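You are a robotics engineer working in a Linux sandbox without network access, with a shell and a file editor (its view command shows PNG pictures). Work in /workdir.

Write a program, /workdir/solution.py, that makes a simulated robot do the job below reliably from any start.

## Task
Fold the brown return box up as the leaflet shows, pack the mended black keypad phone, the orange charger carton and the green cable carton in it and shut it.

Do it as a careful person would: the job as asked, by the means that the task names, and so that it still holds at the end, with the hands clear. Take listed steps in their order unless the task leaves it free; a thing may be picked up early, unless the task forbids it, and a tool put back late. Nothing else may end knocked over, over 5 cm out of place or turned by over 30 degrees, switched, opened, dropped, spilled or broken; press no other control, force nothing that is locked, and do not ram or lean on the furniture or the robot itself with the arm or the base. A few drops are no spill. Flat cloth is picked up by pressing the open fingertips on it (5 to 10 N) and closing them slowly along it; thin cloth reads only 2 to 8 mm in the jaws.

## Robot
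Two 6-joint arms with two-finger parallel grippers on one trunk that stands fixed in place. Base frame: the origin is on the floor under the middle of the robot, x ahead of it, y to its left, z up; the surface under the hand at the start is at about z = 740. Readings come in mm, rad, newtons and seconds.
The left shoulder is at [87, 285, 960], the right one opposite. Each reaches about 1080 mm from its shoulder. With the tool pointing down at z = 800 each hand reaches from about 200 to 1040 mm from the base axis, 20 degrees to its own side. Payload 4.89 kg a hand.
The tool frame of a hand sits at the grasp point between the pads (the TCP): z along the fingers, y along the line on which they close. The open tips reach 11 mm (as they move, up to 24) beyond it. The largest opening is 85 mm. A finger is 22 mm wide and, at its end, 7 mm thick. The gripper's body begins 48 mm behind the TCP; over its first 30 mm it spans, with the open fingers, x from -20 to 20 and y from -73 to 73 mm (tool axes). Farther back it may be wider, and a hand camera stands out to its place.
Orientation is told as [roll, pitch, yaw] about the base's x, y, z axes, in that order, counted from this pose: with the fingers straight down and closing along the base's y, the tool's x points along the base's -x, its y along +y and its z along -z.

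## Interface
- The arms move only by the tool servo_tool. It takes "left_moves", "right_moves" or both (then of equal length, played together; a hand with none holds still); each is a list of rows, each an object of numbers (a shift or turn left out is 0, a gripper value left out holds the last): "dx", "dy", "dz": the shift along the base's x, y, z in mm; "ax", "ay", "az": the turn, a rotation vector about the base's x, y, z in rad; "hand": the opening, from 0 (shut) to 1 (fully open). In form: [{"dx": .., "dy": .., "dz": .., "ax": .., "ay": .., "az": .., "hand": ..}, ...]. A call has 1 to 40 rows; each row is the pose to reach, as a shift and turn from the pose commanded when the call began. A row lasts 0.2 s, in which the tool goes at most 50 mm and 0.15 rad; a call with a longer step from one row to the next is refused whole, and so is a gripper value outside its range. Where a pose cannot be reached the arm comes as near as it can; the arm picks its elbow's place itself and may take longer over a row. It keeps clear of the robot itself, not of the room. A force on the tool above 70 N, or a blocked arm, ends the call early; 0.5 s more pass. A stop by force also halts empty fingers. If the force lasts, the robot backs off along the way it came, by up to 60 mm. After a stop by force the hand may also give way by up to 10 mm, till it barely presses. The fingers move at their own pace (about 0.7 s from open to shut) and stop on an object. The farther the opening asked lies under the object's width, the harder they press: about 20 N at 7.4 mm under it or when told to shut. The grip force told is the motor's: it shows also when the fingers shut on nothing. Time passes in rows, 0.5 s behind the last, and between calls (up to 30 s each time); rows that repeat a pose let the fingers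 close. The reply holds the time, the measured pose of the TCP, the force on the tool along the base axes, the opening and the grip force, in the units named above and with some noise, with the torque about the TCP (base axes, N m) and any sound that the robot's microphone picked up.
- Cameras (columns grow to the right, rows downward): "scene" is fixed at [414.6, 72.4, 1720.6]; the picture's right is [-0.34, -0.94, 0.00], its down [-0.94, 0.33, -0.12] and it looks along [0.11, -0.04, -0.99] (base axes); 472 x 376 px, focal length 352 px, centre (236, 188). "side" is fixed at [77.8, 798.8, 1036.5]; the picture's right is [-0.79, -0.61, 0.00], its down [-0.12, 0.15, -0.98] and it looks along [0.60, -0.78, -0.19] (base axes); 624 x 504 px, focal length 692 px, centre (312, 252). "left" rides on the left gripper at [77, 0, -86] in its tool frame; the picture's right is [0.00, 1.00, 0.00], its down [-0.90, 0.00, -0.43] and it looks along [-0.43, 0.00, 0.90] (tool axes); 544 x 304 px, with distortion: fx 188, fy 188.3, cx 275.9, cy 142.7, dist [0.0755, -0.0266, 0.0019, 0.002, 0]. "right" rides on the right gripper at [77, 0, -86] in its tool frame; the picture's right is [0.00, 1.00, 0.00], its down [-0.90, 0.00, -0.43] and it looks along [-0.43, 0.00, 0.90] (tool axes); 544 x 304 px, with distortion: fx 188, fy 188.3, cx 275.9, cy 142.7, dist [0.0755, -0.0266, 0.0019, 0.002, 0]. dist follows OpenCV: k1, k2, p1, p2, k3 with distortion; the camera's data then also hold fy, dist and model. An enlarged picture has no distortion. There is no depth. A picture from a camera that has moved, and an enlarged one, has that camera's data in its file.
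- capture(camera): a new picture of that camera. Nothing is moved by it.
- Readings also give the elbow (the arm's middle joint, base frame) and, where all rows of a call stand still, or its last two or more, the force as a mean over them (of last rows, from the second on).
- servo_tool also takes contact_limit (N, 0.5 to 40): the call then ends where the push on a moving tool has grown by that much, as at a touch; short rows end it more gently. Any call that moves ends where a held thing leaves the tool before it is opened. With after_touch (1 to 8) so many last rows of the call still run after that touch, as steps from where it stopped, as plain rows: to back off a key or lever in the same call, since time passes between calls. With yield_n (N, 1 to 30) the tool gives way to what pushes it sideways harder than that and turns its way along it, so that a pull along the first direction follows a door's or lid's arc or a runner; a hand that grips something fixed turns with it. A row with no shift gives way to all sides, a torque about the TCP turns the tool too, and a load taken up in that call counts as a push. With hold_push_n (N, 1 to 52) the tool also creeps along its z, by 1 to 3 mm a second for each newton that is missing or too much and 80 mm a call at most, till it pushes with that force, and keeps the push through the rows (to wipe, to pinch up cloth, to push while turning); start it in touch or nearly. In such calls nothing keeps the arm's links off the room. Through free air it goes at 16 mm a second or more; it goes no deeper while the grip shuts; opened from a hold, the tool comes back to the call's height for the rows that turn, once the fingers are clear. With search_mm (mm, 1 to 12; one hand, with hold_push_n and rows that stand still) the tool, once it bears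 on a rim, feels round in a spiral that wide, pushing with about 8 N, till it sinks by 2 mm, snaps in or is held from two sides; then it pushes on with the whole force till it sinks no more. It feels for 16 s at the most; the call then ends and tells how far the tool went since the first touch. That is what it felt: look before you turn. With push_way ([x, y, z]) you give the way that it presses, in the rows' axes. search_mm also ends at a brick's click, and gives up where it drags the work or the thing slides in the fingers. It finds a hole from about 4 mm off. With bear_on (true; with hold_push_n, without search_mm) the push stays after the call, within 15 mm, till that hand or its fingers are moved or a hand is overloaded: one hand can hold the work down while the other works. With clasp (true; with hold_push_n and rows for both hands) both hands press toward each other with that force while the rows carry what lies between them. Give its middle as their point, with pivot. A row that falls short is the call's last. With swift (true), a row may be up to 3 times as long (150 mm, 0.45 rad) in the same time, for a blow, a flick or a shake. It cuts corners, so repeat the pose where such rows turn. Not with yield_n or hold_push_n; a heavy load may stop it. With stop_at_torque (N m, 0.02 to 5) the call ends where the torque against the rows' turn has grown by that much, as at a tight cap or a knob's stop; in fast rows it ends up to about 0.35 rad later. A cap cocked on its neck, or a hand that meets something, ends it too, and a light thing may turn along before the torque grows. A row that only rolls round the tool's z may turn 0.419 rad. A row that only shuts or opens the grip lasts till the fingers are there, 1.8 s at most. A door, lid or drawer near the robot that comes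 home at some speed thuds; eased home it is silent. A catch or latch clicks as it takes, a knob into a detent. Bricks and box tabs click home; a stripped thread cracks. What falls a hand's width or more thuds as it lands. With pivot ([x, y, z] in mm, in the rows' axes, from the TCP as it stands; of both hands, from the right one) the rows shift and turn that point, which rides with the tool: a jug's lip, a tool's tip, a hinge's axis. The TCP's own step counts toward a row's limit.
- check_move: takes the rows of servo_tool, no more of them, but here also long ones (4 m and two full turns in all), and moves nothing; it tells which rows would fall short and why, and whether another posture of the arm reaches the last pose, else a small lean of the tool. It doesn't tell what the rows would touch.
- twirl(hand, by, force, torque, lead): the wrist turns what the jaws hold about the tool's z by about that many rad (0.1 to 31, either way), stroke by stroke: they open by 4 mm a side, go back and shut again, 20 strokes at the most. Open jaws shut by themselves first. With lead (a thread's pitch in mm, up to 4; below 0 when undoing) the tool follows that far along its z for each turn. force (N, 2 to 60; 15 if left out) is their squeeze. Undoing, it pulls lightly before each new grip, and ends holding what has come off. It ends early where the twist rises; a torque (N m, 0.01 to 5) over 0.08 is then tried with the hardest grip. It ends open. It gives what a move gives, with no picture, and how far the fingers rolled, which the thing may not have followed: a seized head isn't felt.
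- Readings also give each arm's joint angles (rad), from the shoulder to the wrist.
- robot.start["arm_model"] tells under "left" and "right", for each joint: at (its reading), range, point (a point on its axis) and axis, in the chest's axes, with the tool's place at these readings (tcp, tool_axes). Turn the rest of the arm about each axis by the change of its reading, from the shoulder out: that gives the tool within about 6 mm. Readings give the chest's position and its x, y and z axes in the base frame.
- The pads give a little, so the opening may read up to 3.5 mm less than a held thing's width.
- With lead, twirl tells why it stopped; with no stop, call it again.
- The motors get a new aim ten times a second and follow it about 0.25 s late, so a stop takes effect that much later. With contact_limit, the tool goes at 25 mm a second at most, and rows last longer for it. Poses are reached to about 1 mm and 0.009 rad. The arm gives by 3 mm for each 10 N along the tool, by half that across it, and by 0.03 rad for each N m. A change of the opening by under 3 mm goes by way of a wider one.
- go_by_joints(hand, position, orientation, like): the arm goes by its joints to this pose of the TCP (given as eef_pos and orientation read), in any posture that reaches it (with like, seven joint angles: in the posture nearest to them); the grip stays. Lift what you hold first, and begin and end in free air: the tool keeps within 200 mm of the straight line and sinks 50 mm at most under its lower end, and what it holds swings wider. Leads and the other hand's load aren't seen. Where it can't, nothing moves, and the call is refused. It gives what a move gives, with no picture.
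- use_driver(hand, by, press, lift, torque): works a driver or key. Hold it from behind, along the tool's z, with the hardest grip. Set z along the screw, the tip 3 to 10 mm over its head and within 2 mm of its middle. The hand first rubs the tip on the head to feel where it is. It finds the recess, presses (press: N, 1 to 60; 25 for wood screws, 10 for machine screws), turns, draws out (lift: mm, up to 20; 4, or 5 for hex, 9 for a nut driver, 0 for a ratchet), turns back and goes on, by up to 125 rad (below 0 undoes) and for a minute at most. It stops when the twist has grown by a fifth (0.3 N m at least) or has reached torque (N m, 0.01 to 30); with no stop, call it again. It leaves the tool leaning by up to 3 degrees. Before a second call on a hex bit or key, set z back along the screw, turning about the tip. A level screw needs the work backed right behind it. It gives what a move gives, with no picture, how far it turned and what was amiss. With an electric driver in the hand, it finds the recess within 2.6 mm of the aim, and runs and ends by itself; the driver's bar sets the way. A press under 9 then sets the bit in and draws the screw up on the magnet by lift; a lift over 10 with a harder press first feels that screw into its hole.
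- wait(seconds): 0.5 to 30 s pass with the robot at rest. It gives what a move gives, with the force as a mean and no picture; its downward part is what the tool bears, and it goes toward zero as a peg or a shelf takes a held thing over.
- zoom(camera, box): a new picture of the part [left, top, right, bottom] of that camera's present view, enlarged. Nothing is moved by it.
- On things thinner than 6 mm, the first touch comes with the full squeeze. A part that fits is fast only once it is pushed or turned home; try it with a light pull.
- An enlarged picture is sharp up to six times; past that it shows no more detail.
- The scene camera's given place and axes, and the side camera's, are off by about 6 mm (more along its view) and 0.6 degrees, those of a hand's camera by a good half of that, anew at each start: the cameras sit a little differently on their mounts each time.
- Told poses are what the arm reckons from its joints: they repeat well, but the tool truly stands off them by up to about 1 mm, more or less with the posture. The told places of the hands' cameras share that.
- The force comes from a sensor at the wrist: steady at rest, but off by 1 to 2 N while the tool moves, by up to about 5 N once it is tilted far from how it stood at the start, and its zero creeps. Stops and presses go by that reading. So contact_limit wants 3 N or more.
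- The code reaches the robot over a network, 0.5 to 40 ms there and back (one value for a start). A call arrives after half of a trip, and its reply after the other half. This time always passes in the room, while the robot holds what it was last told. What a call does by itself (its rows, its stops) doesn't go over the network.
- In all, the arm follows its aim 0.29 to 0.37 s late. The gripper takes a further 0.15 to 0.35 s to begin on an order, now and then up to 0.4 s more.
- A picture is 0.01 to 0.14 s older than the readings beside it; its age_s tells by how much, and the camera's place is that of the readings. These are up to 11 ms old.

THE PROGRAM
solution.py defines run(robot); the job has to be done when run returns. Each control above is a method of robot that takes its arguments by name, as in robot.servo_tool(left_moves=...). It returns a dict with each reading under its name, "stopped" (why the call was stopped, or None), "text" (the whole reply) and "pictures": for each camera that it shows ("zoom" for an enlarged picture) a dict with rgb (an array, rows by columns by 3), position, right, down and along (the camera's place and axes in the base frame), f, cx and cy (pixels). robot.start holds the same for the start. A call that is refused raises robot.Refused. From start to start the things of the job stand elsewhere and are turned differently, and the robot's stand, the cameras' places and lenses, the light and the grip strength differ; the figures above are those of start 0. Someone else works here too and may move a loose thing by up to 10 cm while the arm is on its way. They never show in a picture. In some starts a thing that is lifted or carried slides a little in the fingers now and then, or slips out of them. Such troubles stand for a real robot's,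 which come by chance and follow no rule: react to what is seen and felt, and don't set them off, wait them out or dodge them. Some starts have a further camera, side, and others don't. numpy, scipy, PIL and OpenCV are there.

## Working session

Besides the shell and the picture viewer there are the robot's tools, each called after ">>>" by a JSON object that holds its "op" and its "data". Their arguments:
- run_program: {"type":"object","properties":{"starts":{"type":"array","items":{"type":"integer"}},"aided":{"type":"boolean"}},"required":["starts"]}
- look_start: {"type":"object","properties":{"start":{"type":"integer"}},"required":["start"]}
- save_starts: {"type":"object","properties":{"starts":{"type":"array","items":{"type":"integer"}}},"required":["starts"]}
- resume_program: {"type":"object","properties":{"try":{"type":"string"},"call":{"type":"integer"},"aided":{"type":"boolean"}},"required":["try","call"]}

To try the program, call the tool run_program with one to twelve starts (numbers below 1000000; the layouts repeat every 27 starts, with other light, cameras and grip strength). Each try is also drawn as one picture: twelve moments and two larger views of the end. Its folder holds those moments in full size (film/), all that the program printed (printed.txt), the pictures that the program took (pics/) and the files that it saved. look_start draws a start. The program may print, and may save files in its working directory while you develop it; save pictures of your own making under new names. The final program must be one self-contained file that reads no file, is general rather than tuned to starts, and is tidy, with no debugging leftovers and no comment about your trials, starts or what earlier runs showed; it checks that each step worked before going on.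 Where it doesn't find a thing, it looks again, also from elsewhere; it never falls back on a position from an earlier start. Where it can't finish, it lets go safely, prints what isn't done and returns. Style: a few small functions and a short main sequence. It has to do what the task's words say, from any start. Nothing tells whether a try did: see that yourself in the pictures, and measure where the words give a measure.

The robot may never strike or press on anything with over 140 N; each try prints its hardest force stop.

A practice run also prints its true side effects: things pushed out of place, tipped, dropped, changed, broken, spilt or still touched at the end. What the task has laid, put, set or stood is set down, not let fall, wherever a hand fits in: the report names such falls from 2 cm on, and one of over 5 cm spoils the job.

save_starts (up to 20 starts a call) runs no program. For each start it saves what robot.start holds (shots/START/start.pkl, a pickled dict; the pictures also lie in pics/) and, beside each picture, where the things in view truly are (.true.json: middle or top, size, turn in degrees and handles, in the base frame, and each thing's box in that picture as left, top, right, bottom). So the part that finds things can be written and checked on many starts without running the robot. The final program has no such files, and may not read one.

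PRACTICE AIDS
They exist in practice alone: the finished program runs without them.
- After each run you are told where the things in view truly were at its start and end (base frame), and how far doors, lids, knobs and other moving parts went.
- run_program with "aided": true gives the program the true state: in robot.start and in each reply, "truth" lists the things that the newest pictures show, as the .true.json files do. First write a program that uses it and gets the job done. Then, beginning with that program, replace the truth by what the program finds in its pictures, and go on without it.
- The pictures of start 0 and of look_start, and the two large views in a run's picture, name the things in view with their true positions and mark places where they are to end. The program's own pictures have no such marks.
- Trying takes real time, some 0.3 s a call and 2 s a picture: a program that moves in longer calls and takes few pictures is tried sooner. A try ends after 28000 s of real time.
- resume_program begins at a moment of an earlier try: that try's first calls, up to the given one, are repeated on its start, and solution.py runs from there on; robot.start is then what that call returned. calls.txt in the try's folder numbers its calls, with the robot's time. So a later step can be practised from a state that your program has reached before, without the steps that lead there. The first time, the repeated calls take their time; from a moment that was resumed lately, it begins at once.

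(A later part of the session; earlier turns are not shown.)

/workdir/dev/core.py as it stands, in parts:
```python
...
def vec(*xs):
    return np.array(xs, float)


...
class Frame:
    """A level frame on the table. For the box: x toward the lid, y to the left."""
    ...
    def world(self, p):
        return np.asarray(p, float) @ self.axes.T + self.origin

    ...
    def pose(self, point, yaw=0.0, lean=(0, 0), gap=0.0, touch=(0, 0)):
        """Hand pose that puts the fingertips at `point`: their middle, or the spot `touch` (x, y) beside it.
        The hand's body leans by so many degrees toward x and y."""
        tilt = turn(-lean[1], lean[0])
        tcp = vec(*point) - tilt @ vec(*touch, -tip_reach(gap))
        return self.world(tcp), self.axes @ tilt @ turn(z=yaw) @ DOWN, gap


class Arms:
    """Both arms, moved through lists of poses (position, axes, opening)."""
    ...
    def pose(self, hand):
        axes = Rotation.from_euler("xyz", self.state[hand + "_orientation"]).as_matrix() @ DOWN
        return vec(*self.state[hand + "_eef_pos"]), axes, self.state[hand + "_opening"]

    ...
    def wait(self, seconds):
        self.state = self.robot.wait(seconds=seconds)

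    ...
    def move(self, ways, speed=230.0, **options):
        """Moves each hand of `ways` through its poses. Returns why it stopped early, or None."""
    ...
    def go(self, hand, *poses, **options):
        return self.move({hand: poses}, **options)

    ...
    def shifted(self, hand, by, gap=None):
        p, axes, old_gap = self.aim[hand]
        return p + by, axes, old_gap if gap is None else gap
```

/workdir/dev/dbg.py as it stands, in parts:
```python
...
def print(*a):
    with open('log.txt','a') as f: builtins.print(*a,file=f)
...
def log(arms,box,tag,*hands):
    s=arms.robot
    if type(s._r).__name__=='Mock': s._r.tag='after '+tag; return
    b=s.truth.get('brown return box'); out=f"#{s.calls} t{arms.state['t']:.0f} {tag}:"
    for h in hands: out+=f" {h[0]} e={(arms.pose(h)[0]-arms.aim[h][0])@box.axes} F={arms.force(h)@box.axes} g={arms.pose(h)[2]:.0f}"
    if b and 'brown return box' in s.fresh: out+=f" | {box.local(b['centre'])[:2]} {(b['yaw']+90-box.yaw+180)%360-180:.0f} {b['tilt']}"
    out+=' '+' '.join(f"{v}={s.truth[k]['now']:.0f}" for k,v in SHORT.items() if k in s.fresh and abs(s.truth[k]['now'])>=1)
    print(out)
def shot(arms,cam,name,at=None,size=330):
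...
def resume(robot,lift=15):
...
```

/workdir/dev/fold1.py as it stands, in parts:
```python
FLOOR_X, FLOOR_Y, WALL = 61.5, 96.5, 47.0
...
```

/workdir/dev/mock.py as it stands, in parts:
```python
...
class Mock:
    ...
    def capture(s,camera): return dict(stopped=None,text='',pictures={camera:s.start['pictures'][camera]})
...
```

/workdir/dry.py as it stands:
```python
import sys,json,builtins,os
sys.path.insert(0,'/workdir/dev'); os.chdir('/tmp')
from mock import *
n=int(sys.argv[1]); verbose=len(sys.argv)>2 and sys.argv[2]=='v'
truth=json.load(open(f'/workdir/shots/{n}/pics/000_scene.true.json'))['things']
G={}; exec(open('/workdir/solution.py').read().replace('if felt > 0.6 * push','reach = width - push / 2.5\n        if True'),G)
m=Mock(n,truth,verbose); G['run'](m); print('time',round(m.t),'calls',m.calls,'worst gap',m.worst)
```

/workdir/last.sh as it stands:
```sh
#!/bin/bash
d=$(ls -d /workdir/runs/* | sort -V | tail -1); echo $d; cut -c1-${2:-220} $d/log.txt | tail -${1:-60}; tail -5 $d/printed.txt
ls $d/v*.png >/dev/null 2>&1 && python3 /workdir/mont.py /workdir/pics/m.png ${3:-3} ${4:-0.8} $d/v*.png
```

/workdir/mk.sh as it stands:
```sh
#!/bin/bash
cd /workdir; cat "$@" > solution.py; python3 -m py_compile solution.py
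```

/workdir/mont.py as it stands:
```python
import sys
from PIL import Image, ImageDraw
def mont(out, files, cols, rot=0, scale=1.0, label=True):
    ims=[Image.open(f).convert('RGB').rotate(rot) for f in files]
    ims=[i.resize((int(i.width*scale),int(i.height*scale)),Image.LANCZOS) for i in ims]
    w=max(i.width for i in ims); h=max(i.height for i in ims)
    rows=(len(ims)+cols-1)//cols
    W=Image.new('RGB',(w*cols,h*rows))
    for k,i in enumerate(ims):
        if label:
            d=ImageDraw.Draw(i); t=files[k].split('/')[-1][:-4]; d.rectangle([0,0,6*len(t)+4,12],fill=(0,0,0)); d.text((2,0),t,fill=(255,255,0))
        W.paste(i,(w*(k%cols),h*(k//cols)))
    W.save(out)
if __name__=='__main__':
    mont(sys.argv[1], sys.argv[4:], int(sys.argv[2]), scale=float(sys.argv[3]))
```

>>> {"op": "resume_program", "data": {"try": "026_start24", "call": 77, "aided": true}}

```text
start 24: the program ran to its end; ended at 144 s after 18 calls; force stops 0; side effects: return box is still touched; picture: runs/029_start24/film.png
truly, at the start (base frame, mm): brown return box middle [524.0, 34.0, 741.0], turned -95.0 degrees; mended black keypad phone middle [507.0, -213.0, 748.0], turned -139.0 degrees; brown return box inside top [525.0, 34.0, 743.0], turned -95.0 degrees; orange charger carton middle [645.0, -195.0, 752.0], turned 56.0 degrees; green cable carton middle [777.0, -201.0, 749.0], turned -100.0 degrees; brown return box left side middle [535.0, 153.0, 741.0], turned to 0.0 degrees (shut 90.0, open 0.0); brown return box left back ear middle [619.0, 145.0, 741.0], turned to 0.0 degrees (shut 90.0, open 0.0); brown return box back wall middle [609.0, 26.0, 741.0], turned to -0.0 degrees (shut 90.0, open 0.0); brown return box left front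 ear middle [448.0, 161.0, 741.0], turned to -0.0 degrees (shut 90.0, open 0.0); yellow polishing cloth middle [503.0, -472.0, 760.0], its own corners [[578.0, -421.0, 741.0], [560.0, -513.0, 743.0], [438.0, -547.0, 741.0], [525.0, -409.0, 750.0]], 24% lying open; brown return box front wall middle [439.0, 41.0, 741.0], turned to -0.0 degrees (shut 90.0, open 0.0); brown return box left lid wing middle [701.0, 127.0, 741.0], turned to 0.0 degrees (shut 90.0, open 0.0); brown return box wall top middle [412.0, 44.0, 741.0], turned to -0.0 degrees (shut 90.0, open 0.0); brown return box lid middle [688.0, 19.0, 741.0], turned to -0.0 degrees (shut 90.0, open 0.0); brown return box inner wall middle [386.0, 46.0, 741.0], turned to -0.0 degrees (shut 90.0, open 0.0); green bench cloth middle [724.0, -476.0, 765.0], its own corners [[644.0, -461.0, 755.0], [642.0, -536.0, 745.0], [688.0, -518.0, 767.0], [749.0, -366.0, 741.0]], 22% lying open
truly, at the end (base frame, mm): brown return box middle [563.0, 68.0, 741.0], turned -93.0 degrees; mended black keypad phone middle [507.0, -213.0, 748.0], turned -139.0 degrees; brown return box inside top [565.0, 68.0, 743.0], turned -93.0 degrees; orange charger carton middle [645.0, -195.0, 752.0], turned 56.0 degrees; green cable carton middle [777.0, -201.0, 749.0], turned -100.0 degrees; brown return box back wall middle [648.0, 63.0, 741.0], turned to 0.2 degrees (shut 90.0, open 0.0); brown return box left back ear middle [625.0, 134.0, 765.0], turned to 89.9 degrees (shut 90.0, open 0.0); brown return box right back ear middle [619.0, -5.0, 765.0], turned to 86.7 degrees (shut 90.0, open 0.0); brown return box front wall middle [487.0, 72.0, 760.0], turned to 50.2 degrees (shut 90.0, open 0.0); brown return box inner wall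 middle [492.0, 72.0, 799.0], turned to 34.9 degrees (shut 90.0, open 0.0); brown return box left side middle [569.0, 164.0, 765.0], turned to 90.5 degrees (shut 90.0, open 0.0); brown return box right side middle [558.0, -28.0, 765.0], turned to 90.5 degrees (shut 90.0, open 0.0); brown return box left front ear middle [508.0, 138.0, 765.0], turned to 87.7 degrees (shut 90.0, open 0.0); brown return box right front ear middle [500.0, 4.0, 765.0], turned to 87.7 degrees (shut 90.0, open 0.0); brown return box wall top middle [473.0, 73.0, 781.0], turned to 55.8 degrees (shut 90.0, open 0.0); brown return box lid middle [728.0, 59.0, 742.0], turned to -0.1 degrees (shut 90.0, open 0.0)
truly, parts that move: brown return box left side turns from 90 (shut) to 0 (open) degrees: 0 at the start, 0 to 90.6 on the way, 90.5 at the end; brown return box left back ear turns from 90 (shut) to 0 (open) degrees: 0 at the start, 0 to 90 on the way, 89.9 at the end; brown return box back wall turns from 90 (shut) to 0 (open) degrees: -0 at the start, -0 to 0.2 on the way, 0.2 at the end; brown return box left front ear turns from 90 (shut) to 0 (open) degrees: -0 at the start, -0 to 92.6 on the way, 87.7 at the end; brown return box front wall turns from 90 (shut) to 0 (open) degrees: -0 at the start, -0 to 90.6 on the way, 50.2 at the end; brown return box left lid wing turns from 90 (shut) to 0 (open) degrees: 0 at the start, 0 to 0 on the way, 0 at the end; brown return box wall top turns from 90 (shut) to 0 (open) degrees: -0 at the start, -0 to 98.5 on the way, 55.8 at the end; brown return box lid turns from 90 (shut) to 0 (open) degrees: -0 at the start, -0.1 to -0 on the way, -0.1 at the end
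```

```bash
cd /workdir && ./last.sh 60 200 3 0.85
```

```text
/workdir/runs/029_start24
#5 t132 press: r e=[ 0.1 -0.2  3.5] F=[1.9 2.8 5.3] g=0 | [0. 0.] 0 0 LS=91 RS=91 LFE=93 RFE=93 LBE=90 RBE=87 FW=91 WT=98 IW=40
#6 t133 home (-27, 13, 6): r e=[ 0.6 -0.1  3.6] F=[4.2 4.1 2.9] g=0 l e=[ 3.  -0.3 14.1] F=[-1.   1.1 32.4] g=0 | [0. 0.] 0 0 LS=91 RS=91 LFE=92 RFE=92 LBE=90 RBE=87 FW=91 WT=98 IW=50
#7 t134 home (-21, 9, 12): r e=[ 2.2 -0.   4.3] F=[9.1 2.8 3.9] g=0 l e=[ 3.  -0.3 14.1] F=[-1.1  1.5 32.5] g=0 | [0. 0.] 0 0 LS=91 RS=91 LFE=90 RFE=91 LBE=90 RBE=87 FW=90 WT=98 IW=58
#8 t135 home (-18, 10, 15): r e=[ 3.1 -0.1  3.9] F=[10.9  2.8  3.2] g=0 l e=[ 2.9 -0.3 14.1] F=[-1.4  1.1 33.1] g=0 | [0. 0.] 0 0 LS=91 RS=91 LFE=90 RFE=90 LBE=90 RBE=87 FW=89 WT=97 IW=61
#9 t136 home (-15, 14, 15): r e=[ 3.8 -0.2  1.8] F=[13.6  3.  -0.1] g=0 l e=[ 2.  -0.6 14.1] F=[-3.9  1.3 33.9] g=0 | [-1.  0.] 0 0 LS=91 RS=91 LFE=90 RFE=90 LBE=90 RBE=87 FW=89 WT=97 IW=62
#10 t136 home (-12, 17, 15): r e=[ 4.2 -0.5  1.9] F=[16.3  2.  -2.5] g=0 l e=[ 1.2 -0.5 13.9] F=[-6.1  1.  34.6] g=0 | [-2.  0.] -1 0 LS=91 RS=91 LFE=90 RFE=90 LBE=90 RBE=87 FW=89 WT=97 IW=62
#11 t137 home (-9, 19, 15): r e=[ 4.9 -0.5  2.2] F=[17.2  2.2 -2.8] g=0 l e=[ 0.6 -0.6 14. ] F=[-8.2  1.1 34.9] g=0 | [-2. -1.] -1 0 LS=91 RS=91 LFE=90 RFE=90 LBE=90 RBE=87 FW=89 WT=97 IW=62
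#12 t138 home (-6, 20, 15): r e=[ 5.9 -0.8  2.7] F=[20.6  2.5 -2.4] g=0 l e=[-0.4 -1.1 14.2] F=[-11.1   1.   36.3] g=0 | [-3. -1.] -2 0 LS=91 RS=91 LFE=90 RFE=90 LBE=90 RBE=87 FW=89 WT=96 IW=62
#13 t139 home (-3, 20, 15): r e=[ 7.2 -0.5  2.5] F=[23.3  2.1 -2.5] g=0 l e=[-1.2 -1.4 14.1] F=[-13.4   0.4  37.1] g=0 | [-5. -1.] -2 0 LS=91 RS=91 LFE=90 RFE=90 LBE=90 RBE=87 FW=89 WT=96 IW=63
#14 t140 home (0, 20, 15): r e=[ 7.6 -0.1  3. ] F=[26.   4.  -3.4] g=0 l e=[-2.8 -1.8 14. ] F=[-16.7  -0.4  37.7] g=0 | [-6. -1.] -3 0 LS=91 RS=91 LFE=90 RFE=90 LBE=90 RBE=87 FW=89 WT=96 IW=63
#15 t141 home (0, 14, 15): r e=[ 7.6 -0.1  8.8] F=[21.4  2.5 11.3] g=0 l e=[-2.9 -1.8 14. ] F=[-17.1  -0.7  38.7] g=0 | [-6. -1.] -3 0 LS=91 RS=91 LFE=90 RFE=90 LBE=90 RBE=87 FW=89 WT=96 IW=64
#16 t144 released: r e=[-1.5 -0.2  1.6] F=[ 0.6  0.8 -0.3] g=0 l e=[-1.2 -1.9 13.9] F=[-12.8  -0.9  36.3] g=0 | [-5. -1.] -3 0 LS=90 RS=90 LFE=88 RFE=88 LBE=90 RBE=87 FW=50 WT=56 IW=35
```

```bash
cd /workdir
sed -i 's/g={arms.pose(h)\[2\]:.0f}"/g={arms.pose(h)[2]:.1f}\/{arms.state[h+\x27_grip_force\x27]:.0f}N"/' dev/dbg.py
cat > dev/m2.py <<'EOF'
def run(robot):
    robot,arms,box=resume(robot,0)
    old=Frame((560,68,740),0)
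    arms.aim['left']=old.pose((15,-5,-5),-90,(20,15))
    arms.aim['right']=old.pose((-FLOOR_X+37,-42,65),0,(0,-15),touch=(11,0))
    if type(robot._r).__name__=='Mock':
        box=Frame((568,69,740),0); ways={h:[p] for h,p in arms.aim.items()}; arms=Arms(robot); arms.move(ways)
    else: robot.capture(camera='side'); shot(arms,'right',None)
    hand='right'
    at = lambda away, z: box.pose((-FLOOR_X - away, -42, z), 0, (0, -15), touch=(11, 0))
    arms.go(hand, *[at(*spot) for spot in [(-33, 56), (-36, 49), (-44, 47), (-52, 45), (-56,38), (-56, 28), (-54, 20)]], speed=40)
    log(arms, box, f'press', hand)
    hand,other,s='left','right',1
    at = lambda x, z, gap: box.pose((x, 25 * s, z), -90 * s, (0, 12 * s), gap)
    arms.go(hand, box.pose((15, 5 * s, 60), -90 * s, (20, s * 15)), box.pose((0, 35 * s, 85), -90 * s, (10, s * 20), 65), at(-50, 80, 65))
    log(arms, box, 'holder gone', other)
    arms.go(hand, at(-50, 18, 65), speed=80)
    log(arms, box, 'straddled', hand, other)
    arms.go(hand, at(-50, 16, 35), speed=20)
    log(arms, box, 'gap35', hand, other)
    arms.go(other, arms.shifted(other, vec(10, 0, 10)), arms.shifted(other, vec(10, 0, 60)), box.pose((0, -150 * s, 110)))
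    log(arms, box, 'pusher gone', hand)
    for g in (26,20,16,12,8,4,1):
        arms.go(hand, at(-50, 14, g), speed=20)
        log(arms, box, f'gap{g}', hand)
        if g in (20,8,1): shot(arms,'scene',f'g{g}',box.world((-50,0,30)),240)
    arms.wait(2)
    log(arms, box, f'wait', hand)
    arms.go(hand, at(-50, 14, 40), speed=40)
    log(arms, box, 'opened', hand)
    shot(arms,'side','done',box.world((-50,0,30)),240)
EOF
./mk.sh dev/core.py dev/dbg.py dev/fold1.py dev/m2.py; python3 dry.py 24
```

```text
  1 t=  2.9                        lr n=12 gap=   5 low=  16 lim=1.01 w2=[1.24, 1.34] HANDS
time 19 calls 14 worst gap (np.float64(5.166772961420808), '')
```

>>> {"op": "resume_program", "data": {"try": "026_start24", "call": 77, "aided": true}}

```text
start 24: the program ran to its end; ended at 153 s after 21 calls; force stops 0; side effects: none; picture: runs/030_start24/film.png
truly, at the start (base frame, mm): brown return box middle [524.0, 34.0, 741.0], turned -95.0 degrees; mended black keypad phone middle [507.0, -213.0, 748.0], turned -139.0 degrees; brown return box inside top [525.0, 34.0, 743.0], turned -95.0 degrees; orange charger carton middle [645.0, -195.0, 752.0], turned 56.0 degrees; green cable carton middle [777.0, -201.0, 749.0], turned -100.0 degrees; brown return box left side middle [535.0, 153.0, 741.0], turned to 0.0 degrees (shut 90.0, open 0.0); brown return box left back ear middle [619.0, 145.0, 741.0], turned to 0.0 degrees (shut 90.0, open 0.0); brown return box back wall middle [609.0, 26.0, 741.0], turned to -0.0 degrees (shut 90.0, open 0.0); brown return box left front ear middle [448.0, 161.0, 741.0], turned to -0.0 degrees (shut 90.0, open 0.0); yellow polishing cloth middle [503.0, -472.0, 760.0], its own corners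 [[578.0, -421.0, 741.0], [560.0, -513.0, 743.0], [438.0, -547.0, 741.0], [525.0, -409.0, 750.0]], 24% lying open; brown return box front wall middle [439.0, 41.0, 741.0], turned to -0.0 degrees (shut 90.0, open 0.0); brown return box left lid wing middle [701.0, 127.0, 741.0], turned to 0.0 degrees (shut 90.0, open 0.0); brown return box wall top middle [412.0, 44.0, 741.0], turned to -0.0 degrees (shut 90.0, open 0.0); brown return box lid middle [688.0, 19.0, 741.0], turned to -0.0 degrees (shut 90.0, open 0.0); brown return box inner wall middle [386.0, 46.0, 741.0], turned to -0.0 degrees (shut 90.0, open 0.0); green bench cloth middle [724.0, -476.0, 765.0], its own corners [[644.0, -461.0, 755.0], [642.0, -536.0, 745.0], [688.0, -518.0, 767.0], [749.0, -366.0, 741.0]], 22% lying open
truly, at the end (base frame, mm): brown return box middle [576.0, 70.0, 741.0], turned -90.0 degrees; mended black keypad phone middle [507.0, -213.0, 748.0], turned -139.0 degrees; brown return box inside top [578.0, 70.0, 743.0], turned -90.0 degrees; orange charger carton middle [645.0, -195.0, 752.0], turned 56.0 degrees; green cable carton middle [777.0, -201.0, 749.0], turned -100.0 degrees; brown return box inner wall middle [521.0, 70.0, 767.0], turned to 103.5 degrees (shut 90.0, open 0.0); brown return box front wall middle [514.0, 70.0, 765.0], turned to 89.6 degrees (shut 90.0, open 0.0); brown return box wall top middle [517.0, 70.0, 789.0], turned to 75.3 degrees (shut 90.0, open 0.0); brown return box left front ear middle [517.0, 137.0, 765.0], turned to 89.6 degrees (shut 90.0, open 0.0); brown return box left side middle [576.0, 167.0, 765.0], turned to 90.5 degrees (shut 90.0, open 0.0); brown return box right front ear middle [517.0, 3.0, 765.0], turned to 89.6 degrees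 (shut 90.0, open 0.0); brown return box right side middle [576.0, -26.0, 765.0], turned to 90.5 degrees (shut 90.0, open 0.0); brown return box left back ear middle [634.0, 140.0, 765.0], turned to 89.3 degrees (shut 90.0, open 0.0); brown return box back wall middle [661.0, 70.0, 742.0], turned to 0.0 degrees (shut 90.0, open 0.0); brown return box right back ear middle [636.0, 1.0, 765.0], turned to 86.0 degrees (shut 90.0, open 0.0); brown return box right lid wing middle [744.0, -39.0, 742.0], turned to 0.1 degrees (shut 90.0, open 0.0)
truly, parts that move: brown return box left side turns from 90 (shut) to 0 (open) degrees: 0 at the start, 0 to 90.6 on the way, 90.5 at the end; brown return box left back ear turns from 90 (shut) to 0 (open) degrees: 0 at the start, 0 to 90 on the way, 89.3 at the end; brown return box back wall turns from 90 (shut) to 0 (open) degrees: -0 at the start, -0 to 0.7 on the way, 0 at the end; brown return box left front ear turns from 90 (shut) to 0 (open) degrees: -0 at the start, -0 to 92.7 on the way, 89.6 at the end; brown return box front wall turns from 90 (shut) to 0 (open) degrees: -0 at the start, -0 to 90.6 on the way, 89.6 at the end; brown return box left lid wing turns from 90 (shut) to 0 (open) degrees: 0 at the start, 0 to 0 on the way, 0 at the end; brown return box wall top turns from 90 (shut) to 0 (open) degrees: -0 at the start, -0 to 98.5 on the way, 75.3 at the end; brown return box lid turns from 90 (shut) to 0 (open) degrees: -0 at the start, -0.1 to 0.2 on the way, 0.2 at the end
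```

```bash
cd /workdir && ./last.sh 60 200 3 0.85
```

```text
/workdir/runs/030_start24
#4 t131 press: r e=[ 0.1 -0.4  3. ] F=[2.  1.8 5.6] g=0.0/33N | [0. 0.] 0 0 LS=91 RS=91 LFE=93 RFE=93 LBE=90 RBE=87 FW=91 WT=98 IW=38
#5 t133 holder gone: r e=[-0.3  0.2  1.7] F=[1.5 1.9 3.2] g=0.0/33N | [-8.  0.] -1 0 LS=91 RS=91 LFE=91 RFE=92 LBE=90 RBE=86 FW=90 WT=97 IW=32
#6 t135 straddled: l e=[-0.8 -0.2 -0.3] F=[-1.3  0.3 -0.7] g=64.7/0N r e=[-0.5  0.1  1.6] F=[1.  1.4 2.7] g=0.0/33N | [-9.  0.] -1 0 LS=91 RS=91 LFE=90 RFE=90 LBE=90 RBE=86 FW=90 WT=97 IW=32
#7 t137 gap35: l e=[-1.4 -0.6 -0.6] F=[-0.6  0.2 -1. ] g=39.5/14N r e=[-0.6 -0.1  0.6] F=[0.1 1.8 0.1] g=0.0/33N | [-6.  1.] 0 1 LS=91 RS=91 LFE=90 RFE=90 LBE=90 RBE=86 FW=86 WT=82 IW=58
#8 t138 pusher gone: l e=[-1.1 -0.7 -0.4] F=[-0.9  0.6 -0.6] g=35.3/5N | [-4.  1.] 0 1 LS=91 RS=91 LFE=90 RFE=90 LBE=90 RBE=86 FW=87 WT=84 IW=62
   STOP stopped in row 1 (left hand): the held thing left the tool; the commanded pose is now the measured one
#9 t140 gap26: l e=[0. 0. 0.] F=[-0.3  0.7 -0.1] g=27.2/2N | [0. 1.] 0 0 LS=91 RS=91 LFE=90 RFE=90 LBE=90 RBE=86 FW=88 WT=92 IW=62
#10 t141 gap20: l e=[-0.1  0.2  0.8] F=[-1.6  0.   1.9] g=22.1/17N | [3. 1.] 0 0 LS=91 RS=91 LFE=90 RFE=90 LBE=89 RBE=86 FW=89 WT=91 IW=70
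#12 t142 gap16: l e=[-0.1  0.   0.7] F=[-1.   0.5  1.5] g=20.4/19N | [4. 1.] 0 0 LS=91 RS=91 LFE=90 RFE=90 LBE=89 RBE=86 FW=89 WT=87 IW=76
#13 t145 gap12: l e=[ 0.2 -0.6  1.6] F=[-2.3  0.2  3.9] g=17.9/24N | [5. 1.] 1 1 LS=90 RS=91 LFE=90 RFE=90 LBE=89 RBE=86 FW=89 WT=81 IW=86
#14 t146 gap8: l e=[-0.1 -0.5  0.9] F=[-0.3 -0.6  3.2] g=10.4/18N | [8. 1.] 1 0 LS=90 RS=90 LFE=90 RFE=90 LBE=89 RBE=86 FW=90 WT=70 IW=108
#16 t148 gap4: l e=[-0.1 -0.2  0.8] F=[-1.1  0.   3.3] g=9.2/28N | [8. 1.] 0 0 LS=90 RS=90 LFE=90 RFE=90 LBE=89 RBE=86 FW=90 WT=71 IW=109
#17 t149 gap1: l e=[-0.2 -0.2  0.8] F=[-1.4  0.6  3.3] g=9.2/28N | [8. 1.] 0 0 LS=90 RS=90 LFE=90 RFE=90 LBE=89 RBE=86 FW=90 WT=71 IW=109
#19 t151 wait: l e=[-0.2 -0.1  0.8] F=[-0.6 -0.6  2.7] g=9.2/28N | [8. 1.] 0 0 LS=90 RS=90 LFE=90 RFE=90 LBE=89 RBE=86 FW=90 WT=71 IW=109
#20 t153 opened: l e=[-0.3  0.4 -0.5] F=[-0.6 -0.4 -0.7] g=40.3/0N | [8. 1.] 0 0 LS=90 RS=90 LFE=90 RFE=90 LBE=89 RBE=86 FW=90 WT=75 IW=104
```

```bash
cd /workdir
python3 - <<'EOF'
s=open('dev/m2.py').read()
i=s.index("    arms.go(hand, at(-50, 18, 65), speed=80)")
s=s[:i]+'''    arms.go(hand, at(-50, 10, 65), speed=80)
    log(arms, box, 'straddled', hand, other)
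    arms.go(hand, at(-50, 9, 35), speed=20)
    log(arms, box, 'gap35', hand, other)
    top = lambda z: box.pose((-50+1.5, -45, z), 0, (0, -15))
    arms.go(other, arms.shifted(other, vec(10, 0, 10)), arms.shifted(other, vec(10, 0, 55)), top(75))
    log(arms, box, 'pusher gone', hand)
    for g in (26,20,16,12,8,1):
        arms.go(hand, at(-50, 8, g), speed=20)
        log(arms, box, f'gap{g}', hand)
    arms.go(hand, at(-50, 8, 11), speed=20)
    log(arms, box, f'loose', hand)
    for z in (54,50,46,42,39):
        arms.go(other, top(z), speed=40)
        log(arms, box, f'top{z}', hand, other)
    print(arms.state['text'])
    arms.go(hand, at(-50, 8, 40), speed=40)
    log(arms, box, 'opened', hand, other)
    arms.move({hand:[at(-50,90,40),box.pose((-50,150,120),-90)],other:[top(90),box.pose((-50,-150,120))]})
    log(arms, box, 'done', hand)
    shot(arms,'side','done',box.world((-50,0,30)),240)
    shot(arms,'scene','done',box.world((0,0,30)),300)
'''
open('dev/m2.py','w').write(s)
EOF
./mk.sh dev/core.py dev/dbg.py dev/fold1.py dev/m2.py; python3 dry.py 24
```

```text
  1 t=  2.9                        lr n=12 gap=   5 low=  16 lim=1.01 w2=[1.24, 1.34] HANDS
  6 t= 11.0 after gap35            r  n= 3 gap=  -6 low=  56 lim=0.79 w2=[1.37, 1.34] HANDS
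  7 t= 11.7 after pusher gone      l  n= 1 gap=  -5 low=  35 lim=0.79 w2=[1.37, 1.34] HANDS
  8 t= 12.4 after gap26            l  n= 1 gap=  -5 low=  35 lim=0.79 w2=[1.37, 1.34] HANDS
  9 t= 13.1 after gap20            l  n= 1 gap=  -5 low=  35 lim=0.79 w2=[1.37, 1.34] HANDS
 10 t= 13.8 after gap16            l  n= 1 gap=  -5 low=  35 lim=0.79 w2=[1.37, 1.34] HANDS
 11 t= 14.5 after gap12            l  n= 1 gap=  -5 low=  35 lim=0.79 w2=[1.37, 1.34] HANDS
 12 t= 15.2 after gap8             l  n= 1 gap=  -5 low=  35 lim=0.79 w2=[1.37, 1.34] HANDS
 13 t= 15.9 after gap1             l  n= 1 gap=  -5 low=  35 lim=0.79 w2=[1.37, 1.34] HANDS
 14 t= 17.0 after loose            r  n= 3 gap=  -7 low=  80 lim=0.79 w2=[1.37, 1.34] HANDS
 15 t= 17.7 after top54            r  n= 1 gap=  -3 low=  76 lim=0.79 w2=[1.37, 1.34] HANDS
 16 t= 18.4 after top50            r  n= 1 gap=  -1 low=  72 lim=0.79 w2=[1.37, 1.34] HANDS
 17 t= 19.1 after top46            r  n= 1 gap=   2 low=  68 lim=0.79 w2=[1.37, 1.34] HANDS
 18 t= 19.8 after top42            r  n= 1 gap=   4 low=  65 lim=0.79 w2=[1.37, 1.34] HANDS
 19 t= 20.5 after top39            l  n= 1 gap=   3 low=  36 lim=0.79 w2=[1.37, 1.34] HANDS
time 22 calls 20 worst gap (np.float64(-7.444305516547917), 'after loose')
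```

>>> {"op": "resume_program", "data": {"try": "026_start24", "call": 77, "aided": true}}

```text
start 24: the program ran to its end; ended at 157 s after 24 calls; force stops 0; side effects: none; picture: runs/031_start24/film.png
truly, at the start (base frame, mm): brown return box middle [524.0, 34.0, 741.0], turned -95.0 degrees; mended black keypad phone middle [507.0, -213.0, 748.0], turned -139.0 degrees; brown return box inside top [525.0, 34.0, 743.0], turned -95.0 degrees; orange charger carton middle [645.0, -195.0, 752.0], turned 56.0 degrees; green cable carton middle [777.0, -201.0, 749.0], turned -100.0 degrees; brown return box left side middle [535.0, 153.0, 741.0], turned to 0.0 degrees (shut 90.0, open 0.0); brown return box left back ear middle [619.0, 145.0, 741.0], turned to 0.0 degrees (shut 90.0, open 0.0); brown return box back wall middle [609.0, 26.0, 741.0], turned to -0.0 degrees (shut 90.0, open 0.0); brown return box left front ear middle [448.0, 161.0, 741.0], turned to -0.0 degrees (shut 90.0, open 0.0); yellow polishing cloth middle [503.0, -472.0, 760.0], its own corners [[578.0, -421.0, 741.0], [560.0, -513.0, 743.0], [438.0, -547.0, 741.0], [525.0, -409.0, 750.0]], 24% lying open; brown return box front wall middle [439.0, 41.0, 741.0], turned to -0.0 degrees (shut 90.0, open 0.0); brown return box left lid wing middle [701.0, 127.0, 741.0], turned to 0.0 degrees (shut 90.0, open 0.0); brown return box wall top middle [412.0, 44.0, 741.0], turned to -0.0 degrees (shut 90.0, open 0.0); brown return box lid middle [688.0, 19.0, 741.0], turned to -0.0 degrees (shut 90.0, open 0.0); brown return box inner wall middle [386.0, 46.0, 741.0], turned to -0.0 degrees (shut 90.0, open 0.0); green bench cloth middle [724.0, -476.0, 765.0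], its own corners [[644.0, -461.0, 755.0], [642.0, -536.0, 745.0], [688.0, -518.0, 767.0], [749.0, -366.0, 741.0]], 22% lying open
truly, at the end (base frame, mm): brown return box middle [575.0, 71.0, 742.0], turned -90.0 degrees; mended black keypad phone middle [507.0, -213.0, 748.0], turned -139.0 degrees; brown return box inside top [577.0, 71.0, 743.0], turned -90.0 degrees; orange charger carton middle [645.0, -195.0, 752.0], turned 56.0 degrees; green cable carton middle [777.0, -201.0, 749.0], turned -100.0 degrees; brown return box left side middle [575.0, 167.0, 765.0], turned to 90.5 degrees (shut 90.0, open 0.0); brown return box left front ear middle [517.0, 138.0, 765.0], turned to 89.6 degrees (shut 90.0, open 0.0); brown return box right side middle [575.0, -26.0, 765.0], turned to 90.5 degrees (shut 90.0, open 0.0); brown return box right front ear middle [517.0, 4.0, 765.0], turned to 89.6 degrees (shut 90.0, open 0.0); brown return box wall top middle [517.0, 71.0, 789.0], turned to 88.3 degrees (shut 90.0, open 0.0); brown return box left back ear middle [633.0, 141.0, 765.0], turned to 89.3 degrees (shut 90.0, open 0.0); brown return box right back ear middle [635.0, 1.0, 765.0], turned to 86.1 degrees (shut 90.0, open 0.0); brown return box inner wall middle [520.0, 71.0, 766.0], turned to 90.8 degrees (shut 90.0, open 0.0); brown return box front wall middle [513.0, 71.0, 765.0], turned to 89.4 degrees (shut 90.0, open 0.0); brown return box back wall middle [660.0, 71.0, 742.0], turned to -0.0 degrees (shut 90.0, open 0.0); brown return box left lid wing middle [743.0, 180.0, 742.0], turned to 0.1 degrees (shut 90.0, open 0.0)
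truly, parts that move: brown return box left side turns from 90 (shut) to 0 (open) degrees: 0 at the start, 0 to 90.6 on the way, 90.5 at the end; brown return box left back ear turns from 90 (shut) to 0 (open) degrees: 0 at the start, 0 to 90 on the way, 89.3 at the end; brown return box back wall turns from 90 (shut) to 0 (open) degrees: -0 at the start, -1.1 to 1.2 on the way, -0 at the end; brown return box left front ear turns from 90 (shut) to 0 (open) degrees: -0 at the start, -0 to 92.7 on the way, 89.6 at the end; brown return box front wall turns from 90 (shut) to 0 (open) degrees: -0 at the start, -0 to 90.6 on the way, 89.4 at the end; brown return box left lid wing turns from 90 (shut) to 0 (open) degrees: 0 at the start, 0 to 0.1 on the way, 0.1 at the end; brown return box wall top turns from 90 (shut) to 0 (open) degrees: -0 at the start, -0 to 98.5 on the way, 88.3 at the end; brown return box lid turns from 90 (shut) to 0 (open) degrees: -0 at the start, -0.4 to 0.2 on the way, 0 at the end
```

```bash
cd /workdir && ./last.sh 60 200 3 1.2
```

```text
/workdir/runs/031_start24
#4 t131 press: r e=[ 0.1 -0.4  3. ] F=[2.  1.8 5.6] g=0.0/33N | [0. 0.] 0 0 LS=91 RS=91 LFE=93 RFE=93 LBE=90 RBE=87 FW=91 WT=98 IW=38
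#5 t134 holder gone: r e=[-0.7  0.2  1.4] F=[0.6 2.3 2.7] g=0.0/33N | [-10.   0.] -1 0 LS=91 RS=91 LFE=91 RFE=91 LBE=90 RBE=86 FW=90 WT=97 IW=31
#6 t135 straddled: l e=[-1.2 -1.1 -0.5] F=[-0.3  0.4 -1. ] g=64.7/0N r e=[-0.8  0.1  1.3] F=[0.  1.9 3.2] g=0.0/33N | [-11.   0.] -1 0 LS=91 RS=91 LFE=90 RFE=90 LBE=90 RBE=86 FW=90 WT=97 IW=31
#7 t137 gap35: l e=[-1.3 -1.2 -0.7] F=[-0.9  0.6 -0.7] g=40.3/21N r e=[-0.7 -0.2  0.4] F=[0.2 1.2 0.2] g=0.0/33N | [-4.  2.] 1 3 LS=91 RS=91 LFE=90 RFE=90 LBE=90 RBE=86 FW=88 WT=93 IW=48 BW=-1
#8 t138 pusher gone: l e=[-1.3 -1.2 -0.7] F=[-0.6  0.8 -1. ] g=38.9/14N | [-4.  1.] 0 2 LS=91 RS=91 LFE=90 RFE=90 LBE=90 RBE=86 FW=87 WT=86 IW=57 BW=-1
#9 t140 gap26: l e=[-1.2 -1.4 -0.7] F=[-0.4  1.1 -1. ] g=26.9/5N | [-1.  1.] 0 1 LS=90 RS=91 LFE=90 RFE=90 LBE=90 RBE=86 FW=88 WT=78 IW=80 BW=1
#10 t142 gap20: l e=[-1.1 -1.4 -0.5] F=[-0.9 -0.2  0.3] g=20.4/8N | [3. 1.] 0 0 LS=90 RS=91 LFE=90 RFE=90 LBE=89 RBE=86 FW=89 WT=81 IW=86
#11 t143 gap16: l e=[-0.8 -1.3  0. ] F=[-0.8  0.   0.1] g=18.5/12N | [4. 1.] 0 0 LS=90 RS=91 LFE=90 RFE=90 LBE=89 RBE=86 FW=89 WT=78 IW=91
#12 t145 gap12: l e=[-1.  -0.6 -0.3] F=[-1.5 -0.5  0.8] g=15.1/13N | [5. 2.] 0 0 LS=90 RS=90 LFE=90 RFE=90 LBE=89 RBE=86 FW=89 WT=73 IW=100
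#13 t146 gap8: l e=[-1.1 -0.4 -0.1] F=[-0.9  0.1 -0.1] g=9.2/23N | [8. 2.] 1 0 LS=90 RS=90 LFE=90 RFE=90 LBE=89 RBE=86 FW=90 WT=70 IW=110
#14 t147 gap1: l e=[-1.  -0.4 -0.1] F=[-1.   0.2 -0.2] g=9.2/22N | [8. 2.] 1 0 LS=90 RS=90 LFE=90 RFE=90 LBE=89 RBE=86 FW=90 WT=70 IW=110
#15 t149 loose: l e=[-0.9 -0.6 -0.9] F=[-1.1  0.4 -0.7] g=11.2/0N | [7. 1.] 0 0 LS=90 RS=90 LFE=90 RFE=90 LBE=89 RBE=86 FW=90 WT=77 IW=102
#16 t150 top54: l e=[-0.9 -0.6 -0.9] F=[-0.8  0.2 -1. ] g=11.2/0N r e=[-0.3 -0.4  0.3] F=[0.7 1.6 0.2] g=0.0/34N | [7. 1.] 0 0 LS=90 RS=90 LFE=90 RFE=90 LBE=89 RBE=86 FW=90 WT=77 IW=102
   SOUND heard: click, click
#17 t151 top50: l e=[-0.9 -0.6 -0.9] F=[-1.   0.  -0.9] g=11.2/0N r e=[-0.4  0.1  1.7] F=[1.5 1.2 2.2] g=0.0/33N | [7. 2.] 0 0 LS=90 RS=90 LFE=90 RFE=90 LBE=89 RBE=86 FW=90 WT=81 IW=98
#18 t152 top46: l e=[-1.  -0.7 -0.8] F=[-1.   0.1 -0.2] g=11.2/0N r e=[-0.2  0.   4.7] F=[-0.4  0.6 11.1] g=0.0/33N | [7. 2.] 0 0 LS=90 RS=90 LFE=90 RFE=90 LBE=89 RBE=86 FW=90 WT=81 IW=98
#19 t153 top42: l e=[-1.1 -0.6 -0.8] F=[-0.8  0.1 -0.6] g=11.2/0N r e=[ 0.2 -0.1  8.3] F=[-0.1  1.6 17.4] g=0.0/33N | [7. 2.] 0 0 LS=90 RS=90 LFE=90 RFE=90 LBE=89 RBE=86 FW=90 WT=85 IW=94
#20 t154 top39: l e=[-1.2 -0.7 -0.7] F=[-0.8  0.1 -1. ] g=11.2/0N r e=[ 0.5 -0.1 11. ] F=[-0.9 -1.5 22.8] g=0.0/33N | [7. 2.] 0 0 LS=90 RS=90 LFE=90 RFE=90 LBE=89 RBE=86 FW=90 WT=88 IW=91
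t: 153.5
left_eef_pos: [516.8, 98.3, 770.8]
left_orientation: [0.002, -0.211, -1.574]
left_contact_force: [-0.8, 0.1, -1.0]
left_wrist_torque: [-0.05, -0.13, 0.03]
left_opening: 11.2
left_grip_force: 0.1
left_joint angles: [0.279, 0.503, 0.0, 2.075, 2.637, 1.368, -1.288]
left_elbow: [255.1, 356.9, 1332.1]
right_eef_pos: [520.0, 17.7, 813.2]
right_orientation: [0.271, -0.003, -0.004]
right_contact_force: [-0.9, -1.5, 22.8]
right_wrist_torque: [-0.15, 0.07, 0.04]
right_opening: 0.0
right_grip_force: 32.8
right_joint angles: [0.454, 0.534, 0.0, 1.88, 2.538, 1.33, 0.471]
right_elbow: [251.0, -319.0, 1326.0]
right joints allow a turn about the tool's z of: [2.443, -3.491]
chest position: [-0.4, -0.1, 960.0]
chest axes: [[1.0, 0.0, 0.0004], [0.0, 1.0, 0.0001], [-0.0004, -0.0001, 1.0]]
#21 t155 opened: l e=[-1.4 -1.2 -0.9] F=[-0.7  0.4 -0.3] g=40.3/0N r e=[ 0.6  0.  10.9] F=[-0.5 -1.  22.8] g=0.0/33N | [7. 2.] 0 0 LS=90 RS=90 LFE=90 RFE=90 LBE=89 RBE=86 FW=90 WT=88 IW=91
#22 t157 done: l e=[-1.  -1.1 -0.7] F=[-0.3 -0.2 -0.2] g=0.0/30N | [7. 2.] 0 0 LS=90 RS=90 LFE=90 RFE=90 LBE=89 RBE=86 FW=89 WT=88 IW=91
```

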